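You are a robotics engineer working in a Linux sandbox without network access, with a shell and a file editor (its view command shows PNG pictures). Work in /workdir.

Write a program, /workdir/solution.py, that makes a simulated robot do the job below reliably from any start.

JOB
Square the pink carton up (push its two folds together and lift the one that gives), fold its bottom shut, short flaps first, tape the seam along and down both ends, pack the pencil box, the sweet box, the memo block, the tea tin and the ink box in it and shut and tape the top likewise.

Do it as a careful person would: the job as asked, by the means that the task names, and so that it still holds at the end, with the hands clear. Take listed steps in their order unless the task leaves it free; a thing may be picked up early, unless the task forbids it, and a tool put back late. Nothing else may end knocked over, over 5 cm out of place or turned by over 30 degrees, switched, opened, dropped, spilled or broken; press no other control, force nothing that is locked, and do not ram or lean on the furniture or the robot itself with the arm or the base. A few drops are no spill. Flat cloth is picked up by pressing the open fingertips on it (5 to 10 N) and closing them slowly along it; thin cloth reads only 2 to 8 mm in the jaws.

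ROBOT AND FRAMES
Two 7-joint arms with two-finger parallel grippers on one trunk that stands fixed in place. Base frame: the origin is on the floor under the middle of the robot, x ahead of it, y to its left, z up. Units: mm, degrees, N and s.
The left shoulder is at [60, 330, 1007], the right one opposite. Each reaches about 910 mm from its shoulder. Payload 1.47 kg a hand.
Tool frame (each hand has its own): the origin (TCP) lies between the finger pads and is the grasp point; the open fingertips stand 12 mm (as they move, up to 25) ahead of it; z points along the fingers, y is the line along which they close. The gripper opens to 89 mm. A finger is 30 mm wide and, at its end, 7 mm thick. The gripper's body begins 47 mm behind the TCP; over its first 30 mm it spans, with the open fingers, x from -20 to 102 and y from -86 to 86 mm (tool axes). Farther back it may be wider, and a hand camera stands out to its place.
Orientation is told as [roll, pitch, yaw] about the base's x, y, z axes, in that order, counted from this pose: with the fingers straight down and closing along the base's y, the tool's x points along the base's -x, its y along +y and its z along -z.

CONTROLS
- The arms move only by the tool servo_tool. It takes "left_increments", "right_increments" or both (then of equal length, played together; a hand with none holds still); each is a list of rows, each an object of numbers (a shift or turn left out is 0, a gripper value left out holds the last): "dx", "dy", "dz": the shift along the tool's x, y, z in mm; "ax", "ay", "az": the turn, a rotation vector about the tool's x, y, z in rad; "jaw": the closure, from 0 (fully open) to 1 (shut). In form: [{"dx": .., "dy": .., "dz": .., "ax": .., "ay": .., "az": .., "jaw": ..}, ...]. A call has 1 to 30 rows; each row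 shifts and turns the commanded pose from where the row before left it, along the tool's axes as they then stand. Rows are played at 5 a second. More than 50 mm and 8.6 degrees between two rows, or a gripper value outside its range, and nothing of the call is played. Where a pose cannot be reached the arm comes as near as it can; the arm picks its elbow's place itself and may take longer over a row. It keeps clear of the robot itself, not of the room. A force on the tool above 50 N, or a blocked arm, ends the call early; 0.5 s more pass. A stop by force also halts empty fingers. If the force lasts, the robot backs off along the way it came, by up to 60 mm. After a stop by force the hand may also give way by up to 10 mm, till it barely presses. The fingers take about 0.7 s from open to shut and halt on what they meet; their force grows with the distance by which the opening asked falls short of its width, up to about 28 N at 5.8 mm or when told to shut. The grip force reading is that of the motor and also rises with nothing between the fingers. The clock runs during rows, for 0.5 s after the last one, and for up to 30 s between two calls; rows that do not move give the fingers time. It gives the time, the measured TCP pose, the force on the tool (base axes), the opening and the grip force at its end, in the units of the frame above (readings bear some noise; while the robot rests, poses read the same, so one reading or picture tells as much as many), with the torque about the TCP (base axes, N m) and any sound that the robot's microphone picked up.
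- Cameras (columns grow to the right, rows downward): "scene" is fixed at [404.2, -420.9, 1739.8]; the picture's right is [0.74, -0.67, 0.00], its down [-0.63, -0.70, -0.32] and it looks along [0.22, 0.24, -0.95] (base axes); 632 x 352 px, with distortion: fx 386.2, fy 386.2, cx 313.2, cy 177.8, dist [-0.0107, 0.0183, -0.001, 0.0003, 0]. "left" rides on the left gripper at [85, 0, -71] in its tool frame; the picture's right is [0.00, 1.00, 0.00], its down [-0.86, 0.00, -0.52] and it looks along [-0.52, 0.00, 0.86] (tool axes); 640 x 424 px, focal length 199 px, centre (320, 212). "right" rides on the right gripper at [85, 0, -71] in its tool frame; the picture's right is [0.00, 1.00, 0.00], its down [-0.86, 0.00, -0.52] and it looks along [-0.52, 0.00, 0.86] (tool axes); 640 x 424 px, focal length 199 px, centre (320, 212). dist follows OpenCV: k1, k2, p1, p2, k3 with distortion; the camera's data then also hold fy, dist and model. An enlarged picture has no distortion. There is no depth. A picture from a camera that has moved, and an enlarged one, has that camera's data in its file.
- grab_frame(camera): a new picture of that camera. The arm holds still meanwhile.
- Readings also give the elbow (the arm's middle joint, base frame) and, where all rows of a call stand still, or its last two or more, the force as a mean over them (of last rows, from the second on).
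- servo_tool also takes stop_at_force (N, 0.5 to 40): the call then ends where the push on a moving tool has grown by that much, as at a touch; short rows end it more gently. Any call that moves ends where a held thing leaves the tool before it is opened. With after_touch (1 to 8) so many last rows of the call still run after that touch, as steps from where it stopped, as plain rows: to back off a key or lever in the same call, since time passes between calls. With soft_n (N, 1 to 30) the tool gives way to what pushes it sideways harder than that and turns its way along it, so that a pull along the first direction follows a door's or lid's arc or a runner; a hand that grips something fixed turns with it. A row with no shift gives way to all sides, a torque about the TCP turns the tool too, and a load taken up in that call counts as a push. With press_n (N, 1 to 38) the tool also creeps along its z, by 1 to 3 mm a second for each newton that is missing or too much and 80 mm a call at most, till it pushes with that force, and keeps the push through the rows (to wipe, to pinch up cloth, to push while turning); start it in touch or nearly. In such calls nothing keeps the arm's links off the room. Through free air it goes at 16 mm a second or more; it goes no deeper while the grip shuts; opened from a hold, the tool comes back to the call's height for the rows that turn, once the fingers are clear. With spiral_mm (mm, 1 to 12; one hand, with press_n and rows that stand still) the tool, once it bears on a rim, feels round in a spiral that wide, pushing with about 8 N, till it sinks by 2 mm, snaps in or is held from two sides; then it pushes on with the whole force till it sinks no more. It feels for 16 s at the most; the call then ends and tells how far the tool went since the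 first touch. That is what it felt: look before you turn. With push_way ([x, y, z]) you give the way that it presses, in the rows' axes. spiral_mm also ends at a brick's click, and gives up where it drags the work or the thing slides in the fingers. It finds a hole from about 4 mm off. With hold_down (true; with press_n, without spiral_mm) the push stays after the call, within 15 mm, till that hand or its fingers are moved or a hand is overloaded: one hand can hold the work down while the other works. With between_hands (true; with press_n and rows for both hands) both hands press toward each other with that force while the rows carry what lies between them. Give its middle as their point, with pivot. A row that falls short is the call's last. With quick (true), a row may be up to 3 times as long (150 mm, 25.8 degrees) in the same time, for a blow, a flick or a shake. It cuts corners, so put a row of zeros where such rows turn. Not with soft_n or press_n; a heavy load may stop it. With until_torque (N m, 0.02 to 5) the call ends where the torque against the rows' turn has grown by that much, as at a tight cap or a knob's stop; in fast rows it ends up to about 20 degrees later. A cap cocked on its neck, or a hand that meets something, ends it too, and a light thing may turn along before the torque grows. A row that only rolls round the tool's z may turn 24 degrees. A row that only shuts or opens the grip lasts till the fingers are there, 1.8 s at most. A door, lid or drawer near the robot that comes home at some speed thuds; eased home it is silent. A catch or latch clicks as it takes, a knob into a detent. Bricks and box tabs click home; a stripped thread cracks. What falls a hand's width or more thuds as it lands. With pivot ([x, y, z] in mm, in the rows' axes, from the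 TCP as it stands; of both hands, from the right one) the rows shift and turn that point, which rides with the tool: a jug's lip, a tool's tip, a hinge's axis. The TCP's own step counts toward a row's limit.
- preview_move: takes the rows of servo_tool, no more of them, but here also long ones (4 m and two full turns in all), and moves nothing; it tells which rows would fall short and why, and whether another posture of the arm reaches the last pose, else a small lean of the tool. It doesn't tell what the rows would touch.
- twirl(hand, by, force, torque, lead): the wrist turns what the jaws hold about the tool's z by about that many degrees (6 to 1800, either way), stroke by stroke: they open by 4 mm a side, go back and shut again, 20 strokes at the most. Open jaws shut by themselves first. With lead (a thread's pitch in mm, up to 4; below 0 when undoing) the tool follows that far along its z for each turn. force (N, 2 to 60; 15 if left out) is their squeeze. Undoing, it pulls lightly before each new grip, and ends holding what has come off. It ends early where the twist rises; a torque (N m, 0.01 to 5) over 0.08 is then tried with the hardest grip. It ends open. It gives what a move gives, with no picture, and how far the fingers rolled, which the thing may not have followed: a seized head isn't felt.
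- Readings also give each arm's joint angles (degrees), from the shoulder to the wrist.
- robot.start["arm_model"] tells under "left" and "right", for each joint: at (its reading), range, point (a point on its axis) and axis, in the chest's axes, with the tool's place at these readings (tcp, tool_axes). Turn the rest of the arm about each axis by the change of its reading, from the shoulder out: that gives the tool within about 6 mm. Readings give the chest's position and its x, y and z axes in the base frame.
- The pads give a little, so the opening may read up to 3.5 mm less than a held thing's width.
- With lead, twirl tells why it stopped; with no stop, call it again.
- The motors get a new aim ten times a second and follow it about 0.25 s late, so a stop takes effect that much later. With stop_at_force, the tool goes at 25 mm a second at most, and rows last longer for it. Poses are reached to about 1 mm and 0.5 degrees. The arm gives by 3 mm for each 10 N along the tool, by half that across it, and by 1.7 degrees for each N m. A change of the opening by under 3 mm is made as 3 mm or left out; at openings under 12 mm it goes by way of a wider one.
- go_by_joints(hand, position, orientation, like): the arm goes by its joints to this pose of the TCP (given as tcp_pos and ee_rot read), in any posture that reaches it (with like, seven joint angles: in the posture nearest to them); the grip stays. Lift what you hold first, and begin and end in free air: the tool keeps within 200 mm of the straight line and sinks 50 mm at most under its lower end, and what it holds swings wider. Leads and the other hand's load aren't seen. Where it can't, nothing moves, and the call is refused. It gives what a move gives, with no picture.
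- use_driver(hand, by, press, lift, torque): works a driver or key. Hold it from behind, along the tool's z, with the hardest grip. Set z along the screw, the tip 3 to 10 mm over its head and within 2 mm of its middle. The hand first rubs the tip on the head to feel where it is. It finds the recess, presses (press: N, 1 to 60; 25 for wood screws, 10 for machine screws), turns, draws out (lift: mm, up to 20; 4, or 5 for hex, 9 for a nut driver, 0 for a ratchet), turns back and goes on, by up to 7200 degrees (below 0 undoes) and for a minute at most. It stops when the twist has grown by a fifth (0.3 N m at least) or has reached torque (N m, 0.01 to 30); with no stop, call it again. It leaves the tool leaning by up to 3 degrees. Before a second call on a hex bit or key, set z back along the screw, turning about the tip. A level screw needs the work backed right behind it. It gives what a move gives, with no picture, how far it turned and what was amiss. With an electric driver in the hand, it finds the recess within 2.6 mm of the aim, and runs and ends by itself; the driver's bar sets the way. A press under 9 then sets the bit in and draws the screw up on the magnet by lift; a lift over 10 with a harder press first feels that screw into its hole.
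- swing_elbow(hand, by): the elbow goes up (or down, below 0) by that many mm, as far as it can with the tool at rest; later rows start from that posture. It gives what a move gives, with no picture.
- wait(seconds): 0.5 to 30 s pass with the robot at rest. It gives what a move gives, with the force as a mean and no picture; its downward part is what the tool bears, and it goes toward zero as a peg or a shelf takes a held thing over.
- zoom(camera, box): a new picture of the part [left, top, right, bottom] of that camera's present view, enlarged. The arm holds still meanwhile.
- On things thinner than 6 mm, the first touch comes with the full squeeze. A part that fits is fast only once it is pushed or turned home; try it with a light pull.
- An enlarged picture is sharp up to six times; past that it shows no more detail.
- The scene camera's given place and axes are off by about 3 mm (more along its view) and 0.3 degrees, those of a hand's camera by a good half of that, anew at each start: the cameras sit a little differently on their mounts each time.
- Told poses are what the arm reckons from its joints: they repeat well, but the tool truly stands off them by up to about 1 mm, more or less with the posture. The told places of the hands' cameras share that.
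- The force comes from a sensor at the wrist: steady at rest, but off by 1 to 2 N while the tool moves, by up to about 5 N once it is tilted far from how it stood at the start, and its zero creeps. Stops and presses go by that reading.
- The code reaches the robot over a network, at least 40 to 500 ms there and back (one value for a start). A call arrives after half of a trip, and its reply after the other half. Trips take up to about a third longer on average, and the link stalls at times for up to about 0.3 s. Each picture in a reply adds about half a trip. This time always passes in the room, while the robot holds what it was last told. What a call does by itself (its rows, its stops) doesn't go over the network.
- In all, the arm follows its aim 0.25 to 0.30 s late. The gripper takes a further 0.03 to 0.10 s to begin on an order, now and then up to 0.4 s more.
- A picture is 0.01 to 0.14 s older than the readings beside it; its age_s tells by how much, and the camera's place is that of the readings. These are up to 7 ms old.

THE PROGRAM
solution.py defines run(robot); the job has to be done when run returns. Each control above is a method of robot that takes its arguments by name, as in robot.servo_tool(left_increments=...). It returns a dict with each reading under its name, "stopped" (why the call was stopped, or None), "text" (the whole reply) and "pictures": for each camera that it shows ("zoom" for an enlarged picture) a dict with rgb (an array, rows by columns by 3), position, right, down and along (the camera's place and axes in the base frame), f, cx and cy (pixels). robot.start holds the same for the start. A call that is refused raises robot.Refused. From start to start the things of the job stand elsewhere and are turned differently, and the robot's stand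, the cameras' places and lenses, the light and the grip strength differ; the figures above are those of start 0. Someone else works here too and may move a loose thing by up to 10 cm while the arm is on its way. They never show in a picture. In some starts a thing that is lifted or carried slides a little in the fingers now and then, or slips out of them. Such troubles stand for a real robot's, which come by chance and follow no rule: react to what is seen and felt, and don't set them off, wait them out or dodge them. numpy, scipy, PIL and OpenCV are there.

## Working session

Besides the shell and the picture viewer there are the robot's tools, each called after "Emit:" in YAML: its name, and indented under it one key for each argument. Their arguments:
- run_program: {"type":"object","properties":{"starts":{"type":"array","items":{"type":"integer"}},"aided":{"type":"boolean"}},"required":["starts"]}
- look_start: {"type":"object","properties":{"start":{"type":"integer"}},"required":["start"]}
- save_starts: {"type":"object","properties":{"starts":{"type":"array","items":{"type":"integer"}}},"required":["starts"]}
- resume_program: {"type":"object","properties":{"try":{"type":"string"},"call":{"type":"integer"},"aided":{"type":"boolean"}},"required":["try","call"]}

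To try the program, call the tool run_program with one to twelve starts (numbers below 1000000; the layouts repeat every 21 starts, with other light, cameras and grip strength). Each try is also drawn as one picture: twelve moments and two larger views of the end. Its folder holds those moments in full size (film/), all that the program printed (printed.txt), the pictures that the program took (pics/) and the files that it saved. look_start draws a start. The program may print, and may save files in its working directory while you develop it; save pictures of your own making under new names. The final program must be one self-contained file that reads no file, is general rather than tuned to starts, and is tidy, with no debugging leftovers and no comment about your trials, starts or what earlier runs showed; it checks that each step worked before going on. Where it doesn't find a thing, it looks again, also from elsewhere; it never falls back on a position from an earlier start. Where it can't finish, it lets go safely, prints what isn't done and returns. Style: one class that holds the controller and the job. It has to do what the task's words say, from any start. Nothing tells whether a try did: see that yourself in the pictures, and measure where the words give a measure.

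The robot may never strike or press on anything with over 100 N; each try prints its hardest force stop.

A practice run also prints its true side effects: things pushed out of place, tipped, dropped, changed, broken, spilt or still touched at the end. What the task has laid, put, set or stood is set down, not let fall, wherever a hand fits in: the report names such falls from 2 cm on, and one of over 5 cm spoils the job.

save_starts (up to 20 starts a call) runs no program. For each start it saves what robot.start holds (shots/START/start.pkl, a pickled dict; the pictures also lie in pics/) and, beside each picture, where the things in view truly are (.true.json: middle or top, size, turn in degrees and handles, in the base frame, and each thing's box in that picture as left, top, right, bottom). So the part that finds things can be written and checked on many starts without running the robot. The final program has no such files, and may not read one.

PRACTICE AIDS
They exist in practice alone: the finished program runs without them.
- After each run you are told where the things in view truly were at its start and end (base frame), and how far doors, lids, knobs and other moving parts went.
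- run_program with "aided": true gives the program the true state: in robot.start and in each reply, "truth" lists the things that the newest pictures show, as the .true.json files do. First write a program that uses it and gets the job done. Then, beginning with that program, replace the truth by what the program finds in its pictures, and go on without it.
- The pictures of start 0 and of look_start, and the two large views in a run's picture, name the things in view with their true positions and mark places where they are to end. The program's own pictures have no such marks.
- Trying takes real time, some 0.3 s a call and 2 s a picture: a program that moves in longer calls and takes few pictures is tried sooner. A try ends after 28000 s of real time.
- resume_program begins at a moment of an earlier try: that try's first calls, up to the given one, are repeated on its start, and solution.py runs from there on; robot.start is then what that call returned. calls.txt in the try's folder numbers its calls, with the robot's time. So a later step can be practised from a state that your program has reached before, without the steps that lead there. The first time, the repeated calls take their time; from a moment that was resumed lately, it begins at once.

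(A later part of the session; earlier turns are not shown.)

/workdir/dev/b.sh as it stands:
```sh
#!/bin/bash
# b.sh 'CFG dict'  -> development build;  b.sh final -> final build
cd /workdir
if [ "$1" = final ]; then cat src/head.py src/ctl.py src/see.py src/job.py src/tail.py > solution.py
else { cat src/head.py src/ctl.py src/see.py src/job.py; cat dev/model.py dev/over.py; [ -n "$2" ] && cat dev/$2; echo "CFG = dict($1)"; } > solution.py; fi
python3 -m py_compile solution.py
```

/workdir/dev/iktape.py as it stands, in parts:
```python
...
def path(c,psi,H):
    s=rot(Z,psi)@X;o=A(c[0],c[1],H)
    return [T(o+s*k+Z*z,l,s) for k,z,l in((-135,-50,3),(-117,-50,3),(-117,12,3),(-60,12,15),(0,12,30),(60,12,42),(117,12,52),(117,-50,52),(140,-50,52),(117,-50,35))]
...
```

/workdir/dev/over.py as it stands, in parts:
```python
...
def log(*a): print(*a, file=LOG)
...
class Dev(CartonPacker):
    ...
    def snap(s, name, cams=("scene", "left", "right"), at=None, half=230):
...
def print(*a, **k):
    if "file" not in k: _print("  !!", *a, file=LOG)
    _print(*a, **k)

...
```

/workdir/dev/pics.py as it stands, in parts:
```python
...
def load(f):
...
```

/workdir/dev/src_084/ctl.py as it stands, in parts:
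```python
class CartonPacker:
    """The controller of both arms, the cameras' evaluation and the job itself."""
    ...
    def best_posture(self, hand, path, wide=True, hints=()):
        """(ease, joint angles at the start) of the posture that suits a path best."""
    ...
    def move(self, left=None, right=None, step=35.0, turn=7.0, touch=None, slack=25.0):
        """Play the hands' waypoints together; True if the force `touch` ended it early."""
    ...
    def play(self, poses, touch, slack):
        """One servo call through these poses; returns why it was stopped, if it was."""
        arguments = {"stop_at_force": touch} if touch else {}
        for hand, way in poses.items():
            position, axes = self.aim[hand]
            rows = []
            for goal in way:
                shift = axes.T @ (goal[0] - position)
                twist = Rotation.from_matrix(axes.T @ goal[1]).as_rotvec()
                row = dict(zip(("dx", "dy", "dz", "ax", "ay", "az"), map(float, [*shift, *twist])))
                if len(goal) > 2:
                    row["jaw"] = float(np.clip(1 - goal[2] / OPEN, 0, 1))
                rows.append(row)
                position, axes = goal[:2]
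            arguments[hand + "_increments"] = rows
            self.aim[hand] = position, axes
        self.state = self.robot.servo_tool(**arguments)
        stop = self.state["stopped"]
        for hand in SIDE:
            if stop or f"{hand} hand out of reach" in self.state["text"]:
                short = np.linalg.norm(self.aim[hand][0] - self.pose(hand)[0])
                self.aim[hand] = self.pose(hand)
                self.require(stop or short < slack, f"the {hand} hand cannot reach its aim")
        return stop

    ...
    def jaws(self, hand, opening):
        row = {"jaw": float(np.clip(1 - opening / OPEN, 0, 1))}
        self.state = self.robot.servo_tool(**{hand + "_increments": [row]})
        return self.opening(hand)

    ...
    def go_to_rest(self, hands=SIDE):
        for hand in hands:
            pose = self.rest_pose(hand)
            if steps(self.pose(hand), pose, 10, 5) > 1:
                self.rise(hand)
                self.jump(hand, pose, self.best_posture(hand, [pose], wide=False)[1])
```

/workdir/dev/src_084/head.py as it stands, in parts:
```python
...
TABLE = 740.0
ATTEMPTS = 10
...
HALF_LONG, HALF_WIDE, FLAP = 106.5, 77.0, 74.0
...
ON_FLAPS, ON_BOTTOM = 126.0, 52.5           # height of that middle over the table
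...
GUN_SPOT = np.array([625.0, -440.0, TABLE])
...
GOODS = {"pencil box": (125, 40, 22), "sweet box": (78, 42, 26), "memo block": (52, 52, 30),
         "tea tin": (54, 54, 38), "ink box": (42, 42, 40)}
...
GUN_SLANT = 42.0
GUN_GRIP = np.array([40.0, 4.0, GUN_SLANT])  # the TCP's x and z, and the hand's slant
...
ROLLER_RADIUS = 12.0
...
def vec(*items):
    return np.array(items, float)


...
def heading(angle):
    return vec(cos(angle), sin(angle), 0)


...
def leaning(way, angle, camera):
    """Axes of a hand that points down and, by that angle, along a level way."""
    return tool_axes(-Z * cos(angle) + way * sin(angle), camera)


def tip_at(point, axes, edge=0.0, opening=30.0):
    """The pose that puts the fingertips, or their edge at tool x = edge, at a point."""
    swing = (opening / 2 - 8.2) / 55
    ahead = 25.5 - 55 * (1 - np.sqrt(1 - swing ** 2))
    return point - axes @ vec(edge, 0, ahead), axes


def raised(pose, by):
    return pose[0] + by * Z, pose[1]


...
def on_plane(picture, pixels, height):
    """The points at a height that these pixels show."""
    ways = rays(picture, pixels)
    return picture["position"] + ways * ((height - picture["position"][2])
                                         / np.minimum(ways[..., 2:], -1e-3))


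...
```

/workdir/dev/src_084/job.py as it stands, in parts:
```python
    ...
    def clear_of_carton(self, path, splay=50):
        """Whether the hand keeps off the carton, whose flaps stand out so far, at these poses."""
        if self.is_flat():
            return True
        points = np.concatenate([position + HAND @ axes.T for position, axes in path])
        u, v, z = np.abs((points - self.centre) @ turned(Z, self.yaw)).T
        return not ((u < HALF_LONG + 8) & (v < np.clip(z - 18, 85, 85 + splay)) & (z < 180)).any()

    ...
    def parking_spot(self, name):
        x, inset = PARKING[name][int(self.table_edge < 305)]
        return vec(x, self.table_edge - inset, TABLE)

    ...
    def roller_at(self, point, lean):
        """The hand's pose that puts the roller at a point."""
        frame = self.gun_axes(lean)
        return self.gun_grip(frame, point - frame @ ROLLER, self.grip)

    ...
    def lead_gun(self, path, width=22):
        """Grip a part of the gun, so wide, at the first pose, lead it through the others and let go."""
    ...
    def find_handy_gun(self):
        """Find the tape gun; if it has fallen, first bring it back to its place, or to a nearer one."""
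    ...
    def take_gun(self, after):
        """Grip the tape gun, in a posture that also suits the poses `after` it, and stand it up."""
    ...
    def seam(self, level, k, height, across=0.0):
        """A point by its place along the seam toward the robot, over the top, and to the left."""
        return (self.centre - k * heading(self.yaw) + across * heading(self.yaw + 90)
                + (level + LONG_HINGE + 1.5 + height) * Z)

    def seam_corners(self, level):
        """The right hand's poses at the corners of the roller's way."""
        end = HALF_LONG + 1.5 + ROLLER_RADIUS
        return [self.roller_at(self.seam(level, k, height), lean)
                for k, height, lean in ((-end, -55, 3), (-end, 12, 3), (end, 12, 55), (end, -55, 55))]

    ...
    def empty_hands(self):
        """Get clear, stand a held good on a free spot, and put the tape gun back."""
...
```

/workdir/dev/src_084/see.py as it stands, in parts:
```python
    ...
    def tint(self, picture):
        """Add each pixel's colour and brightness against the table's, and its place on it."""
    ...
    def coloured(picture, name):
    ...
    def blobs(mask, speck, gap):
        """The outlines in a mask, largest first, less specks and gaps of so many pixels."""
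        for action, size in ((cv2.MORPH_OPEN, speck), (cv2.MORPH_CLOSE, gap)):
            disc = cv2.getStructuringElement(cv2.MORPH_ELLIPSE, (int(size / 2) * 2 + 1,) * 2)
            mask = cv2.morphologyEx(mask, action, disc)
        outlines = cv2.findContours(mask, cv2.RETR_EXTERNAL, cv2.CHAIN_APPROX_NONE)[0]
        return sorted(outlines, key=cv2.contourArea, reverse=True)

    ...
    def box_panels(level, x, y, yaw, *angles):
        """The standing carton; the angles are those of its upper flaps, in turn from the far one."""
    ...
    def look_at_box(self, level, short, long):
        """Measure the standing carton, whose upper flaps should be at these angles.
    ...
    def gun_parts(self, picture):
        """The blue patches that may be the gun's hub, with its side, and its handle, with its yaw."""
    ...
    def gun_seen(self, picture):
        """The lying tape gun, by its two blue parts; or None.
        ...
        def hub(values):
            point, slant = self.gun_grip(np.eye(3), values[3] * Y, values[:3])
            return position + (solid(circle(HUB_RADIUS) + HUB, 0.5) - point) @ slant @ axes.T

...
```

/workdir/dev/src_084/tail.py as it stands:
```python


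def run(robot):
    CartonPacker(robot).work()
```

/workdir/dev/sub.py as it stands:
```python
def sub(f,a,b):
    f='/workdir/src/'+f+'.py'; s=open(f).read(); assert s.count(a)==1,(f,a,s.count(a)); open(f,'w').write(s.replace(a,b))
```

```bash
cd /workdir && python3 - <<'E'
import sys; sys.path.insert(0,'dev')
from sub import sub
sub('see','''        """Look down on the table's right part, from one place after another.
''','''        """Look down on the table's right part, from one place after another, and behind the carton.
''')
sub('see','''        for x, y in ((560, -560), (560, -330), (540, -720), (640, -450), (560, -100)):
            pose = vec(x, y, TABLE + 300), leaning(X, GUN_SLANT, X)
''','''        for x, y in ((560, -560), (560, -330), (540, -720), (640, -450), (730, -130), (560, -100)):
            pose = vec(x, y, TABLE + 300), leaning(X, GUN_SLANT, X)
''')
sub('job','''    def slide_gun(self, hub):
        """Slide the tape gun by its roll, whose top is at `hub`, to free room."""
        for tilt, way in product((0, 25, 45), map(heading, range(0, 360, 30))):
            start, goal = (tip_at(point, leaning(way, tilt, way), -16 * (tilt > 0), 80)
                           for point in (hub, vec(*GUN_SPOT[:2], hub[2])))
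''','''    def behind_carton(self, point):
        return point[0] > self.centre[0] + HALF_LONG and point[1] > self.centre[1] - 2 * HALF_WIDE

    def slide_gun(self, hub):
        """Slide the tape gun by its roll, whose top is at `hub`, to free room."""
        end = vec(hub[0] if self.behind_carton(hub) else GUN_SPOT[0], GUN_SPOT[1], hub[2])
        for tilt, way in product((0, 25, 45), map(heading, range(0, 360, 30))):
            start, goal = (tip_at(point, leaning(way, tilt, way), -16 * (tilt > 0), 80)
                           for point in (hub, end))
''')
sub('job','''            if self.clear_of_carton(path[:1], 0) and self.best_posture("right", path, wide=False)[0] > 0:
                return self.lead_gun(path)
''','''            if (not self.behind_carton(middle) and self.clear_of_carton(path[:1], 0)
                    and self.best_posture("right", path, wide=False)[0] > 0):
                return self.lead_gun(path)
''')
sub('job','''        elif self.gun_home and self.attempt < ATTEMPTS - 2:
            self.find_handy_gun()
''','''        elif self.gun_home and self.attempt < ATTEMPTS - 2:
            self.go_to_rest(["left"])
            self.find_handy_gun()
''')
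E
sed -n 120,150p dev/over.py | cut -c1-200
python3 - <<'E'
import sys,glob,json,cv2,pickle,numpy as np,types,subprocess
subprocess.run('cat src/head.py src/ctl.py src/see.py src/job.py src/tail.py > /tmp/v5.py',shell=True,cwd='/workdir')
sys.path.insert(0,'/tmp'); from v5 import *
st=pickle.load(open(sorted(glob.glob('/workdir/shots/*/start.pkl'))[0],'rb'))
d=CartonPacker(types.SimpleNamespace(start=st,Refused=KeyError)); d.table_edge=300
R='/workdir/runs/086_start1049/pics/'
fs=sorted(glob.glob(R+'*_zoom.json'),key=lambda f:int(f.split('/')[-1].split('_')[0]))
def pic(f):
    j=json.load(open(f)); p={k:(np.array(v,float) if isinstance(v,list) else v) for k,v in j.items() if k in('position','right','down','along','f','cx','cy')}; p['rgb']=cv2.imread(f[:-5]+'.png')[...,::-1].copy(); return d.tint(p)
for f in fs[-96:-90]: print(f.split('/')[-1], d.gun_seen(pic(f)))
for f in fs[-4:]:
    h,k=d.gun_parts(pic(f)); print([(a.round(),c) for a,_,c in h],[(a.round(),c) for a,_,c in k])
E
```

```text
        if "pink carton" in s.truth:
            front, y = s.front(); yaw = s.yaw + wrap(y - s.yaw, 180); n = heading(yaw + 90); c = front + HALF_WIDE * n * np.sign(n @ (s.centre - front))
            o = f"e{r0((s.centre - c)[:2])}{s.yaw - yaw:.1f} " + s.brief()[s.brief().find("B["):]
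        log("  >", s.tag, r0(s.centre[:2]), round(s.yaw), r0(got), o, f"q{s.agreement:.2f}")
        if s.packed and s.truth:
            T = s.truth; log("    in:", *[f"{n[:3]}{r0((T[n]['centre'] - s.centre) @ turned(Z, s.yaw))}{wrap(T[n]['yaw'] - s.yaw, 180):.0f}" + f"tilt{T[n]['tilt']:.0f}" * (T[n]["tilt"] > 3) for n in s
        return got
    def persist(s, name, step):
        i = [n for n, _ in s.steps_of_job()].index(name)
        if not CFG.get("from", 0) <= i <= CFG.get("to", 99): return True
        log(f"== STAGE {i} {name} after call {s.robot.n} centre {r0(s.centre[:2])} yaw {s.yaw:.0f}")
        def logged():
            try: step()
            except Exception:
                log("  at", *[f"{f.name}:{f.lineno}" for f in traceback.extract_tb(sys.exc_info()[2])[1:-1]])
                if s.attempt < 3: s.snap("fail", at=s.centre + 90 * Z)
                raise
        return super().persist(name, logged)
    def gun_seen(s, p):
        got = super().gun_seen(p); t = s.truth.get("blue tape gun")
        log("  >", s.tag, got and (r0(got[0][:2]), round(got[1]), got[2]), got and t and f"e{r0(got[0][:2] - t['handles'][0][:2])}{got[1] - t['yaw']:.1f}"); return got
    def sight_grip(s):
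        got = super().sight_grip(); t = s.truth.get("blue tape gun"); o = ""
        if t:
            p, R = s.pose("right"); G = R @ leaning(X, GUN_SLANT, X).T; g = vec(40, 0, 4)
            o = f"true handle {r0(G.T @ (t['handles'][0] - p) + g)} centre {r0(G.T @ (t['centre'] - p) + g - vec(94, 17.5, 0))}"
        log("  >", s.tag, None if got is None else np.round(got, 1), o); return got
    def press_roller(s, point, lean, normal, push, learn=True):
        f = super().press_roller(point, lean, normal, push, learn); a = heading(s.yaw)
        log(f"     k{-(point - s.centre) @ a:.0f} z{point[2]:.0f} lean{lean:.0f} f{f:.1f} drift {-s.drift @ a:.1f} {s.drift[2]:.1f} w{s.opening('right'):.1f}"); return f
    def tape_runs(s, *a):
591_zoom.json None
592_zoom.json None
595_zoom.json None
596_zoom.json None
606_zoom.json None
607_zoom.json None
[(array([ 777., -109.,  740.]), 1)] []
[(array([ 782., -118.,  740.]), 1), (array([769.,  34., 740.]), -1)] []
[(array([ 780., -114.,  740.]), 1), (array([763.,  46., 740.]), -1)] []
[(array([ 782., -117.,  740.]), 1), (array([769.,  36., 740.]), -1)] []
```

```bash
cd /workdir && python3 - <<'E'
import sys,glob,pickle,numpy as np,types
sys.path.insert(0,'/tmp'); from v5 import *
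for f in sorted(glob.glob('/workdir/shots/*/start.pkl'))[:3]:
    st=pickle.load(open(f,'rb'))
    d=CartonPacker(types.SimpleNamespace(start=st,Refused=KeyError))
    print(st['chest position'],[(x,round(d.best_posture('right',[(vec(x,-130,TABLE+300),leaning(X,42,X))])[0])) for x in (730,750,770,790,810)])
E
cat > dev/s9.py <<'E'

def behind(d):
    d.table_edge = 400; d.angle = 90; d.centre, d.yaw = vec(623, -53, TABLE), -18
    d.goods = {name: (d.parking_spot(name), 0.0) for name in GOODS}; d.packed = list(GOODS)
    d.look_again = partial(d.look_at_box, ON_BOTTOM, 90, 53)
    d.shape = d.box_panels(ON_BOTTOM, 623, -53, -18, 90, 53, 90, 53)
    d.gun_home, d.load["right"] = HOME, "tape gun"
    old, first = d.tape, [1]
    def tape(level):
        if first: first.pop(); raise RuntimeError("a held thing slipped out")
        old(level)
    d.tape = tape
E
python3 - <<'E'
import sys,glob,json,cv2,pickle,numpy as np,types
sys.path.insert(0,'/tmp'); from v5 import *
st=pickle.load(open(sorted(glob.glob('/workdir/shots/*/start.pkl'))[0],'rb'))
d=CartonPacker(types.SimpleNamespace(start=st,Refused=KeyError)); d.table_edge=300
R='/workdir/runs/086_start1049/pics/'
fs=[f for f in sorted(glob.glob(R+'*_zoom.json'),key=lambda f:int(f.split('/')[-1].split('_')[0])) if 545<int(f.split('/')[-1].split('_')[0])<582]
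def pic(f):
    j=json.load(open(f)); p={k:(np.array(v,float) if isinstance(v,list) else v) for k,v in j.items() if k in('position','right','down','along','f','cx','cy')}; p['rgb']=cv2.imread(f[:-5]+'.png')[...,::-1].copy(); return d.tint(p)
for f in fs: print(f.split('/')[-1], d.gun_seen(pic(f)))
E
```

```text
[0.1, 0.0, 1006.9] [(730, 61), (750, 62), (770, 64), (790, 64), (810, 64)]
[-0.1, 0.2, 1007.0] [(730, 61), (750, 62), (770, 64), (790, 64), (810, 64)]
[-0.1, -0.0, 1006.9] [(730, 61), (750, 62), (770, 64), (790, 64), (810, 64)]
546_zoom.json None
547_zoom.json None
558_zoom.json None
561_zoom.json (array([ 578.70407234, -543.95561045,  740.        ]), np.float64(-13.452388868039645), 1)
563_zoom.json (array([ 579.22993602, -543.48667854,  740.        ]), np.float64(-13.387693747956185), 1)
567_zoom.json None
569_zoom.json None
580_zoom.json None
581_zoom.json None
```

```bash
cd /workdir && sed -i 's/(730, -130), (560, -100)/(780, -130), (560, -100)/' src/see.py && echo 'HOME = (vec(579, -543, TABLE), -13.4)' >> dev/s9.py && dev/b.sh '**{"from":21}, to=21, call=510, setup=behind' s9.py && echo ok
```

```text
ok
```

Emit:
resume_program:
  try: "086_start1049"
  call: 510
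  aided: true

```text
start 1049: the program ran to its end; ended at 1810 s after 313 calls; force stops 0; side effects: none; picture: runs/087_start1049/film.png
truly, at the start (base frame, mm): pink carton middle [636.0, -166.0, 742.0], turned -67.0 degrees; pencil box middle [844.0, 98.0, 751.0], turned 56.0 degrees; pink carton inside top [595.0, -183.0, 818.0], turned -67.0 degrees; sweet box middle [694.0, 215.0, 753.0], turned 14.0 degrees; memo block middle [562.0, 175.0, 755.0], turned -114.0 degrees; tea tin middle [625.0, 80.0, 759.0], turned 139.0 degrees; ink box middle [845.0, 203.0, 760.0], turned 76.0 degrees; pink carton left bottom flap middle [546.0, -171.0, 748.0], turned to 0.0 degrees (shut 90.0, open 0.0); pink carton front bottom flap middle [554.0, -201.0, 742.0], turned to 0.0 degrees (shut 90.0, open 0.0); pink carton left wall middle [624.0, -138.0, 748.0], turned to 2.0 degrees (shut 90.0, open 0.0); pink carton back bottom flap middle [613.0, -338.0, 751.0], turned to 0.0 degrees (shut 90.0, open 0.0); pink carton left top flap middle [702.0, -105.0, 748.0], turned to 0.0 degrees (shut 90.0, open 0.0); pink carton back wall middle [695.0, -304.0, 751.0], turned to 178.0 degrees (shut 90.0, open 0.0); pink carton front top flap middle [718.0, -131.0, 742.0], turned to 0.0 degrees (shut 90.0, open 0.0)
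truly, at the end (base frame, mm): pink carton middle [599.0, -126.0, 792.0], turned 162.0 degrees; tea tin middle [634.0, -19.0, 762.0], turned 134.0 degrees; pink carton back top flap middle [641.0, -10.0, 866.0], turned to 53.2 degrees (shut 90.0, open 0.0); pink carton front top flap middle [609.0, -97.0, 866.0], turned to 53.3 degrees (shut 90.0, open 0.0); pink carton right top flap middle [559.0, -33.0, 840.0], turned to 88.5 degrees (shut 90.0, open 0.0); pink carton back wall middle [650.0, 19.0, 792.0], turned to 88.4 degrees (shut 90.0, open 0.0); pink carton left top flap middle [690.0, -73.0, 840.0], turned to 88.4 degrees (shut 90.0, open 0.0); pink carton right wall middle [523.0, -21.0, 792.0], turned to 91.6 degrees (shut 90.0, open 0.0); pink carton left wall middle [727.0, -85.0, 792.0], turned to 91.6 degrees (shut 90.0, open 0.0); pink carton back bottom flap middle [638.0, -17.0, 742.0], turned to 90.0 degrees (shut 90.0, open 0.0); pink carton left bottom flap middle [690.0, -73.0, 745.0], turned to 89.7 degrees (shut 90.0, open 0.0)
truly, parts that move: pink carton left bottom flap turns from 90 (shut) to 0 (open) degrees: 0 at the start, 0 to 150.3 on the way, 89.7 at the end; pink carton front bottom flap turns from 90 (shut) to 0 (open) degrees: 0 at the start, 0 to 90.4 on the way, 90 at the end; pink carton left wall turns from 90 (shut) to 0 (open) degrees: 2 at the start, 2 to 135 on the way, 91.6 at the end; pink carton back bottom flap turns from 90 (shut) to 0 (open) degrees: 0 at the start, 0 to 90.3 on the way, 90 at the end; pink carton left top flap turns from 90 (shut) to 0 (open) degrees: 0 at the start, 0 to 143.5 on the way, 88.4 at the end; pink carton back wall turns from 90 (shut) to 0 (open) degrees: 178 at the start, 45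 to 178 on the way, 88.4 at the end; pink carton front top flap turns from 90 (shut) to 0 (open) degrees: 0 at the start, -74.5 to 90.3 on the way, 53.3 at the end; pink carton back top flap turns from 90 (shut) to 0 (open) degrees: 0 at the start, -76.7 to 90.3 on the way, 53.2 at the end
Attempt 1 to tape the top failed: a held thing slipped out
Attempt 2 to tape the top failed: the tape gun was not found
Attempt 3 to tape the top failed: the tape gun was not found
Attempt 4 to tape the top failed: the tape gun was not found
Attempt 5 to tape the top failed: the tape gun was not found
Attempt 6 to tape the top failed: the tape gun was not found
Attempt 7 to tape the top failed: the tape gun was not found
Attempt 8 to tape the top failed: the tape gun was not found
Attempt 9 to tape the top failed: the tape gun was not found
Attempt 10 to tape the top failed: the tape gun was not found
Not done: tape the top
```

```bash
cd /workdir && sed -n 1,42p runs/087_start1049/log.txt | grep -v "L\[0, 0, 0\] R\[0, 0, 0\]" | cut -c1-120; python3 - <<'E'
import sys,glob,json,cv2,pickle,numpy as np,types
sys.path.insert(0,'/tmp'); from v5 import *
st=pickle.load(open(sorted(glob.glob('/workdir/shots/*/start.pkl'))[0],'rb'))
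d=CartonPacker(types.SimpleNamespace(start=st,Refused=KeyError)); d.table_edge=400
R='/workdir/runs/087_start1049/pics/'
fs=[f for f in sorted(glob.glob(R+'*_zoom.json'),key=lambda f:int(f.split('/')[-1].split('_')[0])) if json.load(open(f))['position'][0]>770]
def pic(f):
    j=json.load(open(f)); p={k:(np.array(v,float) if isinstance(v,list) else v) for k,v in j.items() if k in('position','right','down','along','f','cx','cy')}; p['rgb']=cv2.imread(f[:-5]+'.png')[...,::-1].copy(); return d.tint(p)
p=pic(fs[0]); print(fs[0])
for o in d.blobs(d.coloured(p,'tape gun'),3,5): print(np.round(np.hstack(cv2.minAreaRect(np.float32(on_plane(p,o[:,0],789)[:,:2])))))
cv2.imwrite('m.png',np.hstack([p['rgb'][...,::-1],np.dstack([d.coloured(p,'tape gun')*255]*3)]))
E
```

```text
== STAGE 21 tape the top after call 513 centre [623, -53] yaw -18
  at
  > 01fail front[600, -126, 792] yaw163 tilt90 in[623, -53, 748] tube92 B[l90 f90 b90] T[l90 r90 f87 b86] 
  !! Attempt 1 to tape the top failed: a held thing slipped out
518 t1282 let_go:1220 L L[0, -1, 6] R[-2, 1, 0] w73/0
519 t1283 back_off:1989 L L[-2, 0, 1] R[-2, 1, 0] w73/0
520 t1286 back_off:1989 L L[-1, 0, 1] R[-1, 1, 0] w73/0
521 t1289 back_off:1989 L L[-2, 0, 0] R[-1, 1, 0] w73/0
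522 t1290 let_go:1220 R L[-2, 0, 1] R[-1, 1, 0] w73/12
523 t1292 back_off:1989 R L[-1, 0, 1] R[-1, 1, 0] w73/12
524 t1293 back_off:1989 R L[-1, 0, 0] R[-2, 1, 0] w73/12
525 t1297 back_off:1989 R L[-1, 0, 1] R[-2, 1, 0] w73/12
526 t1301 go_to_rest:452 l L[-1, -1, 1] R[-1, 1, 0] w73/12
527 t1306 find_gun:1059 R L[-1, -1, 1] R[-1, 1, 0] w73/89
  > v002_find_gun_r None None
  > v003_find_gun_s None None
530 t1309 find_gun:1059 R L[-1, 0, 1] R[-1, 1, 0] w73/89
  > v004_find_gun_r None None
  > v005_find_gun_s None None
533 t1313 prepare:436 R L[-1, 0, 0] R[-1, 1, 0] w73/89
534 t1315 prepare:437 r L[-1, 0, 0] R[-1, 1, 0] w73/89
535 t1318 find_gun:1059 R L[-1, -1, 1] R[-1, 1, 0] w73/89
  > v006_find_gun_r None None
  > v007_find_gun_s None None
538 t1322 find_gun:1059 R L[-1, 0, 0] R[-1, 1, 0] w73/89
  > v008_find_gun_r None None
  > v009_find_gun_s None None
541 t1326 find_gun:1059 R L[0, 0, 1] R[-2, 1, 0] w73/89
  > v010_find_gun_r None None
  > v011_find_gun_s None None
544 t1330 find_gun:1059 R L[-1, 0, 0] R[-1, 1, 0] w73/89
  > v012_find_gun_r None None
  > v013_find_gun_s None None
  !! Attempt 2 to tape the top failed: the tape gun was not found
547 t1332 let_go:1220 L L[-1, 0, 0] R[-1, 1, 0] w85/89
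548 t1334 back_off:1989 L L[-1, 0, 1] R[-1, 1, 0] w85/89
549 t1335 back_off:1989 L L[-1, 0, 1] R[-1, 1, 0] w85/89
550 t1339 back_off:1989 L L[-1, 0, 1] R[-1, 1, 0] w85/89
551 t1341 let_go:1220 R L[-1, 0, 1] R[-1, 1, 0] w85/89
552 t1343 back_off:1989 R L[0, 0, 1] R[-1, 1, 0] w85/89
553 t1345 back_off:1989 R L[-1, 0, 1] R[-1, 1, 0] w85/89
554 t1348 back_off:1989 R L[-1, 0, 1] R[-1, 1, 0] w85/89
/workdir/runs/087_start1049/pics/603_zoom.json
[ 775. -115.   70.   71.    0.]
[764. -17.  74.  18.  82.]
[775.  68.   8.  16.  63.]
```

View /workdir/m.png

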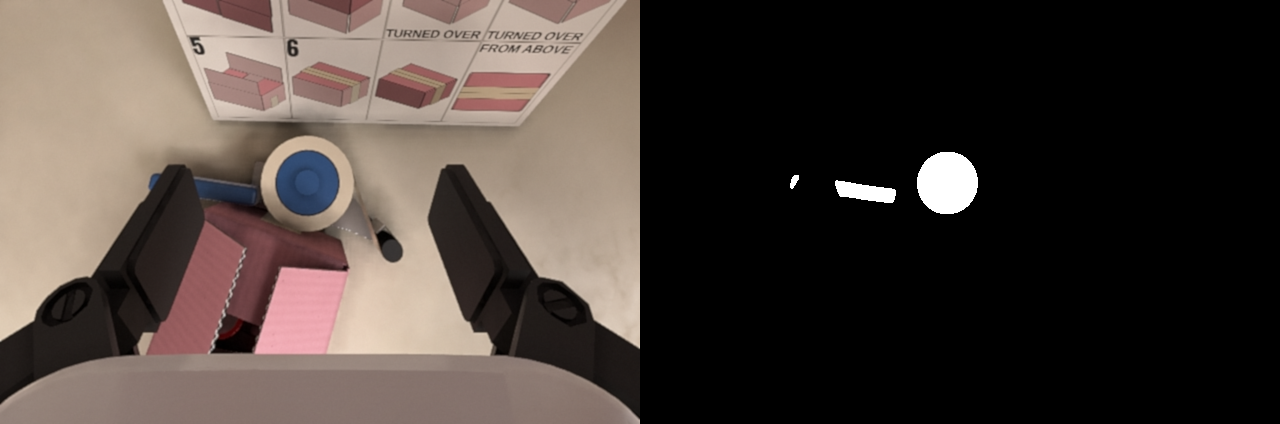

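```bash
cd /workdir && python3 - <<'E'
import sys,glob,pickle,numpy as np,types
sys.path.insert(0,'/tmp'); from v5 import *
st=pickle.load(open(sorted(glob.glob('/workdir/shots/*/start.pkl'))[0],'rb'))
d=CartonPacker(types.SimpleNamespace(start=st,Refused=KeyError))
print([(x,l,round(d.best_posture('right',[(vec(x,-130,TABLE+300),leaning(X,l,X))])[0])) for x in (730,750) for l in (20,25)])
sys.path.insert(0,'dev')
from sub import sub
sub('see','''        for x, y in ((560, -560), (560, -330), (540, -720), (640, -450), (780, -130), (560, -100)):
            pose = vec(x, y, TABLE + 300), leaning(X, GUN_SLANT, X)
''','''        spots = [(x, y, GUN_SLANT) for x, y in ((560, -560), (560, -330), (540, -720), (640, -450))]
        for x, y, lean in spots + [(740, -130, 22), (560, -100, GUN_SLANT)]:
            pose = vec(x, y, TABLE + 300), leaning(X, lean, X)
''')
E
dev/b.sh '**{"from":21}, to=21, call=510, setup=behind' s9.py && echo ok
```

```text
[(730, 20, 64), (730, 25, 64), (750, 20, 64), (750, 25, 64)]
ok
```

Emit:
resume_program:
  try: "086_start1049"
  call: 510
  aided: true

```text
start 1049: the program ran to its end; ended at 1658 s after 189 calls; force stops 0; side effects: none; picture: runs/088_start1049/film.png
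truly, at the start (base frame, mm): pink carton middle [636.0, -166.0, 742.0], turned -67.0 degrees; pencil box middle [844.0, 98.0, 751.0], turned 56.0 degrees; pink carton inside top [595.0, -183.0, 818.0], turned -67.0 degrees; sweet box middle [694.0, 215.0, 753.0], turned 14.0 degrees; memo block middle [562.0, 175.0, 755.0], turned -114.0 degrees; tea tin middle [625.0, 80.0, 759.0], turned 139.0 degrees; ink box middle [845.0, 203.0, 760.0], turned 76.0 degrees; pink carton left bottom flap middle [546.0, -171.0, 748.0], turned to 0.0 degrees (shut 90.0, open 0.0); pink carton front bottom flap middle [554.0, -201.0, 742.0], turned to 0.0 degrees (shut 90.0, open 0.0); pink carton left wall middle [624.0, -138.0, 748.0], turned to 2.0 degrees (shut 90.0, open 0.0); pink carton back bottom flap middle [613.0, -338.0, 751.0], turned to 0.0 degrees (shut 90.0, open 0.0); pink carton left top flap middle [702.0, -105.0, 748.0], turned to 0.0 degrees (shut 90.0, open 0.0); pink carton back wall middle [695.0, -304.0, 751.0], turned to 178.0 degrees (shut 90.0, open 0.0); pink carton front top flap middle [718.0, -131.0, 742.0], turned to 0.0 degrees (shut 90.0, open 0.0)
truly, at the end (base frame, mm): pink carton middle [604.0, -128.0, 792.0], turned 163.0 degrees; pink carton back top flap middle [642.0, -19.0, 843.0], turned to 90.3 degrees (shut 90.0, open 0.0); pink carton front top flap middle [615.0, -91.0, 843.0], turned to 90.3 degrees (shut 90.0, open 0.0); pink carton right top flap middle [562.0, -36.0, 839.0], turned to 90.0 degrees (shut 90.0, open 0.0); pink carton back wall middle [653.0, 18.0, 792.0], turned to 88.4 degrees (shut 90.0, open 0.0); pink carton left top flap middle [694.0, -74.0, 839.0], turned to 90.0 degrees (shut 90.0, open 0.0);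 pink carton right wall middle [526.0, -23.0, 792.0], turned to 91.6 degrees (shut 90.0, open 0.0); pink carton left wall middle [731.0, -86.0, 792.0], turned to 91.6 degrees (shut 90.0, open 0.0); blue tape gun middle [672.0, -545.0, 769.0], turned -13.0 degrees
truly, parts that move: pink carton left bottom flap turns from 90 (shut) to 0 (open) degrees: 0 at the start, 0 to 89.7 on the way, 89.7 at the end; pink carton front bottom flap turns from 90 (shut) to 0 (open) degrees: 0 at the start, 0 to 90 on the way, 90 at the end; pink carton left wall turns from 90 (shut) to 0 (open) degrees: 2 at the start, 2 to 91.6 on the way, 91.6 at the end; pink carton back bottom flap turns from 90 (shut) to 0 (open) degrees: 0 at the start, 0 to 90 on the way, 90 at the end; pink carton left top flap turns from 90 (shut) to 0 (open) degrees: 0 at the start, 0 to 90.1 on the way, 90 at the end; pink carton back wall turns from 90 (shut) to 0 (open) degrees: 178 at the start, 88.4 to 178 on the way, 88.4 at the end; pink carton front top flap turns from 90 (shut) to 0 (open) degrees: 0 at the start, 0 to 90.3 on the way, 90.3 at the end; pink carton right top flap turns from 90 (shut) to 0 (open) degrees: 90 at the start, 88.5 to 90.1 on the way, 90 at the end
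Attempt 1 to tape the top failed: a held thing slipped out
Attempt 2 to tape the top failed: a held thing slipped out
Attempt 3 to tape the top failed: a held thing slipped out
```

```bash
cd /workdir && grep -E "!!|  at |find_gun_. \(|drag|lead_gun|STOP" runs/088_start1049/log.txt | sed 's/L\[[^]]*\] //' | cut -c1-110 | head -60; python3 dev/fin.py 088; python3 -c "
import cv2; im=cv2.imread('m.png'); cv2.imwrite('m.png',im[:,696:])"
```

```text
  !! Attempt 1 to tape the top failed: a held thing slipped out
524 t1296 back_off:1990 R R[-1, 1, 0] w76/0 STOP row 13 (right hand): the held thing left the tool; the comman
  !! Attempt 2 to tape the top failed: a held thing slipped out
557 t1360 lead_gun:1650 R R[-1, 1, 0] w88/89
558 t1363 lead_gun:1651 R R[-1, 1, 0] w88/89
559 t1365 lead_gun:1651 R R[-1, 1, 0] w88/57
560 t1372 lead_gun:1652 R R[-1, 1, -3] w88/54
561 t1373 lead_gun:1653 R R[-1, 2, -1] w88/88
562 t1376 lead_gun:1655 R R[-1, 1, 0] w88/88
  > v015_find_gun_r ([763, -413], 159, 1) e[-1, 1]0.3
565 t1386 lead_gun:1650 R R[-2, 0, 0] w88/55
566 t1389 lead_gun:1651 R R[-1, 1, 1] w88/55
567 t1390 lead_gun:1651 R R[-2, 1, 1] w88/22
568 t1398 lead_gun:1652 R R[-1, 1, 0] w88/22
569 t1404 lead_gun:1652 R R[-2, 0, 0] w88/22
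570 t1406 lead_gun:1653 R R[-2, 1, 1] w88/55
571 t1408 lead_gun:1655 R R[-2, 1, 0] w88/55
  > v016_find_gun_r ([574, -540], -14, 1) e[-2, 2]0.3
  > v024_find_gun_r ([574, -540], -14, 1) e[-2, 2]0.4
616 t1496 run_tape:1838 L R[-1, 1, -3] w62/22 STOP row 4 (left hand): the held thing left the tool; the comman
651 t1567 return_gun:1746 R R[-1, 1, 0] w62/0 STOP row 14 (right hand): the held thing left the tool; the comm
  at tape:2219 tape:1871 run_tape:1856 return_gun:1746 move:359
  !! Attempt 3 to tape the top failed: a held thing slipped out
  > v031_find_gun_r ([588, -298], -56, 1) e[-1, 2]0.5
667 t1596 lead_gun:1650 R R[-1, 0, 0] w74/55
668 t1599 lead_gun:1651 R R[-1, 1, 0] w74/55
669 t1600 lead_gun:1651 R R[-1, 1, 0] w74/22
670 t1607 lead_gun:1652 R R[-2, 1, 0] w74/22
671 t1610 lead_gun:1653 R R[-1, 1, 0] w74/55
672 t1612 lead_gun:1655 R R[-1, 1, 0] w74/55
  > v032_find_gun_r ([576, -538], -13, 1) e[-1, 2]-0.2
```

View /workdir/m.png

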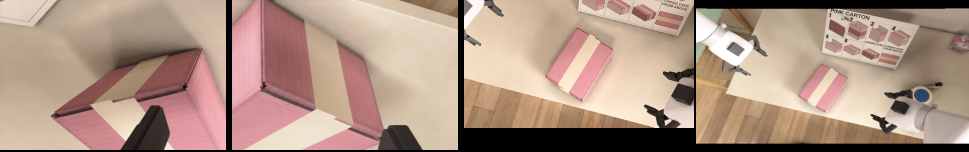

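```bash
cd /workdir && dev/b.sh '**{"from":21}, to=21, call=519, setup=behind' s9.py && echo ok
```

```text
ok
```

Emit:
resume_program:
  try: "086_start1049"
  call: 519
  aided: true

```text
start 1049: the program ran to its end; ended at 1941 s after 306 calls; force stops 0; side effects: none; picture: runs/089_start1049/film.png
truly, at the start (base frame, mm): pink carton middle [636.0, -166.0, 742.0], turned -67.0 degrees; pencil box middle [844.0, 98.0, 751.0], turned 56.0 degrees; pink carton inside top [595.0, -183.0, 818.0], turned -67.0 degrees; sweet box middle [694.0, 215.0, 753.0], turned 14.0 degrees; memo block middle [562.0, 175.0, 755.0], turned -114.0 degrees; tea tin middle [625.0, 80.0, 759.0], turned 139.0 degrees; ink box middle [845.0, 203.0, 760.0], turned 76.0 degrees; pink carton left bottom flap middle [546.0, -171.0, 748.0], turned to 0.0 degrees (shut 90.0, open 0.0); pink carton front bottom flap middle [554.0, -201.0, 742.0], turned to 0.0 degrees (shut 90.0, open 0.0); pink carton left wall middle [624.0, -138.0, 748.0], turned to 2.0 degrees (shut 90.0, open 0.0); pink carton back bottom flap middle [613.0, -338.0, 751.0], turned to 0.0 degrees (shut 90.0, open 0.0); pink carton left top flap middle [702.0, -105.0, 748.0], turned to 0.0 degrees (shut 90.0, open 0.0); pink carton back wall middle [695.0, -304.0, 751.0], turned to 178.0 degrees (shut 90.0, open 0.0); pink carton front top flap middle [718.0, -131.0, 742.0], turned to 0.0 degrees (shut 90.0, open 0.0)
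truly, at the end (base frame, mm): pink carton middle [598.0, -124.0, 792.0], turned 162.0 degrees; tea tin middle [633.0, -18.0, 762.0], turned 133.0 degrees; pink carton back top flap middle [640.0, -9.0, 866.0], turned to 53.2 degrees (shut 90.0, open 0.0); pink carton front top flap middle [607.0, -95.0, 866.0], turned to 53.3 degrees (shut 90.0, open 0.0); pink carton right top flap middle [558.0, -32.0, 840.0], turned to 88.5 degrees (shut 90.0, open 0.0); pink carton back wall middle [650.0, 20.0, 792.0], turned to 88.5 degrees (shut 90.0, open 0.0); blue tape gun middle [660.0, -211.0, 769.0], turned 164.0 degrees; pink carton left top flap middle [689.0, -72.0, 840.0], turned to 88.4 degrees (shut 90.0, open 0.0); pink carton right wall middle [522.0, -19.0, 792.0], turned to 91.5 degrees (shut 90.0, open 0.0); pink carton back bottom flap middle [638.0, -16.0, 742.0], turned to 90.0 degrees (shut 90.0, open 0.0); pink carton left wall middle [725.0, -85.0, 792.0], turned to 91.5 degrees (shut 90.0, open 0.0); pink carton left bottom flap middle [689.0, -72.0, 745.0], turned to 89.7 degrees (shut 90.0, open 0.0)
truly, parts that move: pink carton left bottom flap turns from 90 (shut) to 0 (open) degrees: 0 at the start, 0 to 89.7 on the way, 89.7 at the end; pink carton front bottom flap turns from 90 (shut) to 0 (open) degrees: 0 at the start, 0 to 90 on the way, 90 at the end; pink carton left wall turns from 90 (shut) to 0 (open) degrees: 2 at the start, 2 to 91.6 on the way, 91.5 at the end; pink carton back bottom flap turns from 90 (shut) to 0 (open) degrees: 0 at the start, 0 to 90 on the way, 90 at the end; pink carton left top flap turns from 90 (shut) to 0 (open) degrees: 0 at the start, 0 to 90 on the way, 88.4 at the end; pink carton back wall turns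 from 90 (shut) to 0 (open) degrees: 178 at the start, 88.4 to 178 on the way, 88.5 at the end; pink carton front top flap turns from 90 (shut) to 0 (open) degrees: 0 at the start, 0 to 90.3 on the way, 53.3 at the end; pink carton right top flap turns from 90 (shut) to 0 (open) degrees: 90 at the start, 88.5 to 90 on the way, 88.5 at the end
Attempt 1 to tape the top failed: a held thing slipped out
Attempt 2 to tape the top failed: the right arm cannot follow the way
Attempt 3 to tape the top failed: the right arm cannot follow the way
Attempt 4 to tape the top failed: the right arm cannot follow the way
Attempt 5 to tape the top failed: the right arm cannot follow the way
Attempt 6 to tape the top failed: the right arm cannot follow the way
Attempt 7 to tape the top failed: the right arm cannot follow the way
Attempt 8 to tape the top failed: the right arm cannot follow the way
Attempt 9 to tape the top failed: the right arm cannot follow the way
Attempt 10 to tape the top failed: the right arm cannot follow the way
Not done: tape the top
```

```bash
cd /workdir && grep -E "!!|  at |find_gun_. \(|drag|lead_gun|STOP" runs/089_start1049/log.txt | sed 's/L\[[^]]*\] //' | cut -c1-110 | head -24
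```

```text
  !! Attempt 1 to tape the top failed: a held thing slipped out
  > v011_find_gun_s ([758, -224], 164, 1) e[4, -3]-0.5
  at tape:2219 tape:1871 run_tape:1823 take_gun:1715 prepare:433
  !! Attempt 2 to tape the top failed: the right arm cannot follow the way
  > v021_find_gun_s ([758, -224], 164, 1) e[4, -3]-0.5
  at tape:2219 tape:1871 run_tape:1823 take_gun:1715 prepare:433
  !! Attempt 3 to tape the top failed: the right arm cannot follow the way
  > v031_find_gun_s ([758, -224], 164, 1) e[4, -3]-0.5
  at tape:2219 tape:1871 run_tape:1823 take_gun:1715 prepare:433
  !! Attempt 4 to tape the top failed: the right arm cannot follow the way
  > v039_find_gun_s ([758, -224], 164, 1) e[4, -3]-0.5
  at tape:2219 tape:1871 run_tape:1823 take_gun:1715 prepare:433
  !! Attempt 5 to tape the top failed: the right arm cannot follow the way
  > v047_find_gun_s ([758, -224], 164, 1) e[4, -3]-0.5
  at tape:2219 tape:1871 run_tape:1823 take_gun:1715 prepare:433
  !! Attempt 6 to tape the top failed: the right arm cannot follow the way
  > v055_find_gun_s ([758, -224], 164, 1) e[4, -3]-0.5
  at tape:2219 tape:1871 run_tape:1823 take_gun:1715 prepare:433
  !! Attempt 7 to tape the top failed: the right arm cannot follow the way
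  > v063_find_gun_s ([758, -224], 164, 1) e[4, -3]-0.5
  at tape:2219 tape:1871 run_tape:1823 take_gun:1715 prepare:433
  !! Attempt 8 to tape the top failed: the right arm cannot follow the way
  > v071_find_gun_s ([758, -224], 164, 1) e[4, -3]-0.5
  at tape:2219 tape:1871 run_tape:1823 take_gun:1715 prepare:433
```

```bash
cd /workdir && sed -n 484,496p runs/086_start1049/calls.txt | tr '\n' ';' | sed 's/servo_tool/s/g'; cat > dev/s9.py <<'E'

def drops(places):
    def setup(d):
        d.table_edge = 400; d.angle = 90; d.centre, d.yaw = vec(623, -53, TABLE), -18
        d.goods = {name: (d.parking_spot(name), 0.0) for name in GOODS}; d.packed = list(GOODS)
        d.look_at_box(ON_BOTTOM, 90, 53)
        end = HALF_LONG + 1.5 + ROLLER_RADIUS
        for gap, across in places:
            log(f"== DROP {gap} {across} after call {d.robot.n}")
            d.go_to_rest(); d.grip = GUN_GRIP; d.attempt = 0
            try:
                d.take_gun(d.seam_corners(ON_BOTTOM))
                d.move(right=[d.roller_at(d.seam(ON_BOTTOM, -end - g, -55, a), 3) for g, a in ((22, -170), (22, across), (gap, across))])
                d.jaws("right", 50); d.load["right"] = None
            except d.troubles as e: log("  !! early", e)
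            for d.attempt in range(1, 4):
                try: d.empty_hands(); d.look_again(); log("  == recovered"); break
                except d.troubles as e:
                    log("  at", *[f"{f.name}:{f.lineno}" for f in traceback.extract_tb(sys.exc_info()[2])[1:-1]]); log("  !!", e)
            else:
                d.snap("stuck", at=d.centre + 150 * X); return
    return setup
E
dev/b.sh '**{"from":22}, call=488, setup=drops([(10,0),(22,0),(22,-25),(22,-50),(22,-90)])' s9.py && echo ok
```

```text
484 1217.5 s s;485 1219.6 s s;486 1219.9 s zoom;487 1220.5 s zoom;488 1221.0 s zoom;489 1224.2 s go_by_joints;490 1226.4 s s;491 1229.2 s go_by_joints;492 1231.5 s s;493 1234.9 s s;494 1236.4 s s;495 1241.1 s go_by_joints;496 1245.4 s s;ok
```

Emit:
resume_program:
  try: "086_start1049"
  call: 488
  aided: true

```text
start 1049: the program ran to its end; ended at 1353 s after 67 calls; force stops 0; side effects: none; picture: runs/090_start1049/film.png
truly, at the start (base frame, mm): pink carton middle [636.0, -166.0, 742.0], turned -67.0 degrees; pencil box middle [844.0, 98.0, 751.0], turned 56.0 degrees; pink carton inside top [595.0, -183.0, 818.0], turned -67.0 degrees; sweet box middle [694.0, 215.0, 753.0], turned 14.0 degrees; memo block middle [562.0, 175.0, 755.0], turned -114.0 degrees; tea tin middle [625.0, 80.0, 759.0], turned 139.0 degrees; ink box middle [845.0, 203.0, 760.0], turned 76.0 degrees; pink carton left bottom flap middle [546.0, -171.0, 748.0], turned to 0.0 degrees (shut 90.0, open 0.0); pink carton front bottom flap middle [554.0, -201.0, 742.0], turned to 0.0 degrees (shut 90.0, open 0.0); pink carton left wall middle [624.0, -138.0, 748.0], turned to 2.0 degrees (shut 90.0, open 0.0); pink carton back bottom flap middle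 [613.0, -338.0, 751.0], turned to 0.0 degrees (shut 90.0, open 0.0); pink carton left top flap middle [702.0, -105.0, 748.0], turned to 0.0 degrees (shut 90.0, open 0.0); pink carton back wall middle [695.0, -304.0, 751.0], turned to 178.0 degrees (shut 90.0, open 0.0); pink carton front top flap middle [718.0, -131.0, 742.0], turned to 0.0 degrees (shut 90.0, open 0.0)
truly, at the end (base frame, mm): pink carton middle [600.0, -126.0, 792.0], turned 163.0 degrees; tea tin middle [634.0, -19.0, 762.0], turned 134.0 degrees; pink carton back top flap middle [642.0, -8.0, 868.0], turned to 49.0 degrees (shut 90.0, open 0.0); pink carton front top flap middle [609.0, -97.0, 867.0], turned to 51.9 degrees (shut 90.0, open 0.0); pink carton right top flap middle [559.0, -34.0, 840.0], turned to 88.5 degrees (shut 90.0, open 0.0); pink carton back wall middle [650.0, 19.0, 792.0], turned to 88.3 degrees (shut 90.0, open 0.0); pink carton left top flap middle [691.0, -73.0, 840.0], turned to 88.3 degrees (shut 90.0, open 0.0); pink carton right wall middle [523.0, -22.0, 792.0], turned to 91.7 degrees (shut 90.0, open 0.0); pink carton left wall middle [727.0, -85.0, 792.0], turned to 91.7 degrees (shut 90.0, open 0.0); pink carton back bottom flap middle [639.0, -17.0, 742.0], turned to 90.0 degrees (shut 90.0, open 0.0); pink carton left bottom flap middle [691.0, -73.0, 745.0], turned to 89.7 degrees (shut 90.0, open 0.0)
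truly, parts that move: pink carton left bottom flap turns from 90 (shut) to 0 (open) degrees: 0 at the start, 0 to 150.3 on the way, 89.7 at the end; pink carton front bottom flap turns from 90 (shut) to 0 (open) degrees: 0 at the start, 0 to 90.4 on the way, 90 at the end; pink carton left wall turns from 90 (shut) to 0 (open) degrees: 2 at the start, 2 to 135 on the way, 91.7 at the end; pink carton back bottom flap turns from 90 (shut) to 0 (open) degrees: 0 at the start, 0 to 90.3 on the way, 90 at the end; pink carton left top flap turns from 90 (shut) to 0 (open) degrees: 0 at the start, 0 to 143.5 on the way, 88.3 at the end; pink carton back wall turns from 90 (shut) to 0 (open) degrees: 178 at the start, 45 to 178 on the way, 88.3 at the end; pink carton front top flap turns from 90 (shut) to 0 (open) degrees: 0 at the start, -74.5 to 90.3 on the way, 51.9 at the end; pink carton back top flap turns from 90 (shut) to 0 (open) degrees: 0 at the start, -76.7 to 86.4 on the way, 49 at the end
```

```bash
cd /workdir && grep -E "==|!!|  at |find_gun_. \(|drag|lead_gun|STOP" runs/090_start1049/log.txt | sed 's/L\[[^]]*\] //' | cut -c1-110 | head -24; ls runs/090_start1049 | grep -i stuck; cp runs/090_start1049/*stuck*.png m.png
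```

```text
== DROP 10 0 after call 495
  > v004_find_gun_r ([579, -544], -14, 1) e[-1, 2]0.4
509 t1263 setup:2221 R R[-1, 1, 0] w89/0 STOP row 11 (right hand): the held thing left the tool; the commanded
  !! early a held thing slipped out
  > v008_find_gun_s ([797, 41], -104, 1) e[5, -1]-0.0
  at empty_hands:2004 find_handy_gun:1701 drag_gun:1681
  !! the tape gun is out of reach
  > v010_find_gun_s ([797, 41], -104, 1) e[5, -1]-0.0
  at empty_hands:2004 find_handy_gun:1701 drag_gun:1681
  !! the tape gun is out of reach
  > v012_find_gun_s ([797, 41], -104, 1) e[5, -1]-0.0
  at empty_hands:2004 find_handy_gun:1701 drag_gun:1681
  !! the tape gun is out of reach
== END
13stuck.pkl
13stuck_l.png
13stuck_r.png
13stuck_z.pngcp: target 'm.png': Not a directory
```

View /workdir/m.png

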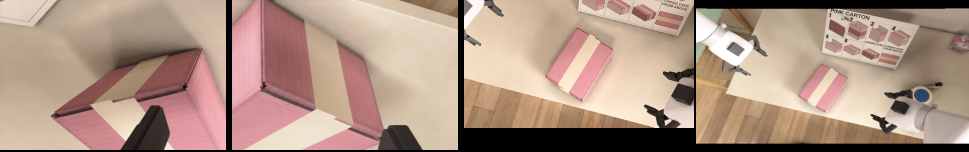

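```bash
cd /workdir && cat src/head.py src/ctl.py src/see.py src/job.py src/tail.py > /tmp/v5.py && python3 - <<'E'
import sys,glob,pickle,numpy as np,types
sys.path.insert(0,'/tmp'); from v5 import *
st=pickle.load(open(sorted(glob.glob('/workdir/shots/*/start.pkl'))[0],'rb'))
d=CartonPacker(types.SimpleNamespace(start=st,Refused=KeyError)); d.angle=90; d.centre,d.yaw=vec(623,-53,TABLE),-18
hub=vec(791,-92,794)
for op in (80,44):
 for tilt in (25,35,45,55):
  o=[]
  for a in range(-30,121,30):
    way=heading(a); s,g=(tip_at(p,leaning(way,tilt,way),-16,op) for p in (hub,vec(hub[0],-440,794))); path=[raised(s,100),s,g]
    o.append(f"{a}:{'c' if d.clear_of_carton(path,0) else '-'}{max(-999,d.best_posture('right',path,wide=False)[0]):.0f}/{max(-999,d.best_posture('right',path[:2],wide=False)[0]):.0f}")
  if op==80: print(op,tilt,*o)
E
python3 -c "
import cv2; im=cv2.imread('runs/090_start1049/13stuck_z.png'); cv2.imwrite('m.png',cv2.resize(im,None,fx=.6,fy=.6))"
```

```text
80 25 -30:-52/52 0:-60/64 30:-64/64 60:-65/65 90:--999/-999 120:--999/-999
80 35 -30:-50/64 0:-41/52 30:-50/51 60:-64/64 90:--999/-999 120:c-999/-999
80 45 -30:-36/63 0:-33/43 30:-33/35 60:-64/64 90:--999/-999 120:c-999/-999
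80 55 -30:-29/62 0:-34/35 30:-29/41 60:-63/63 90:--999/-999 120:c-999/-999
```

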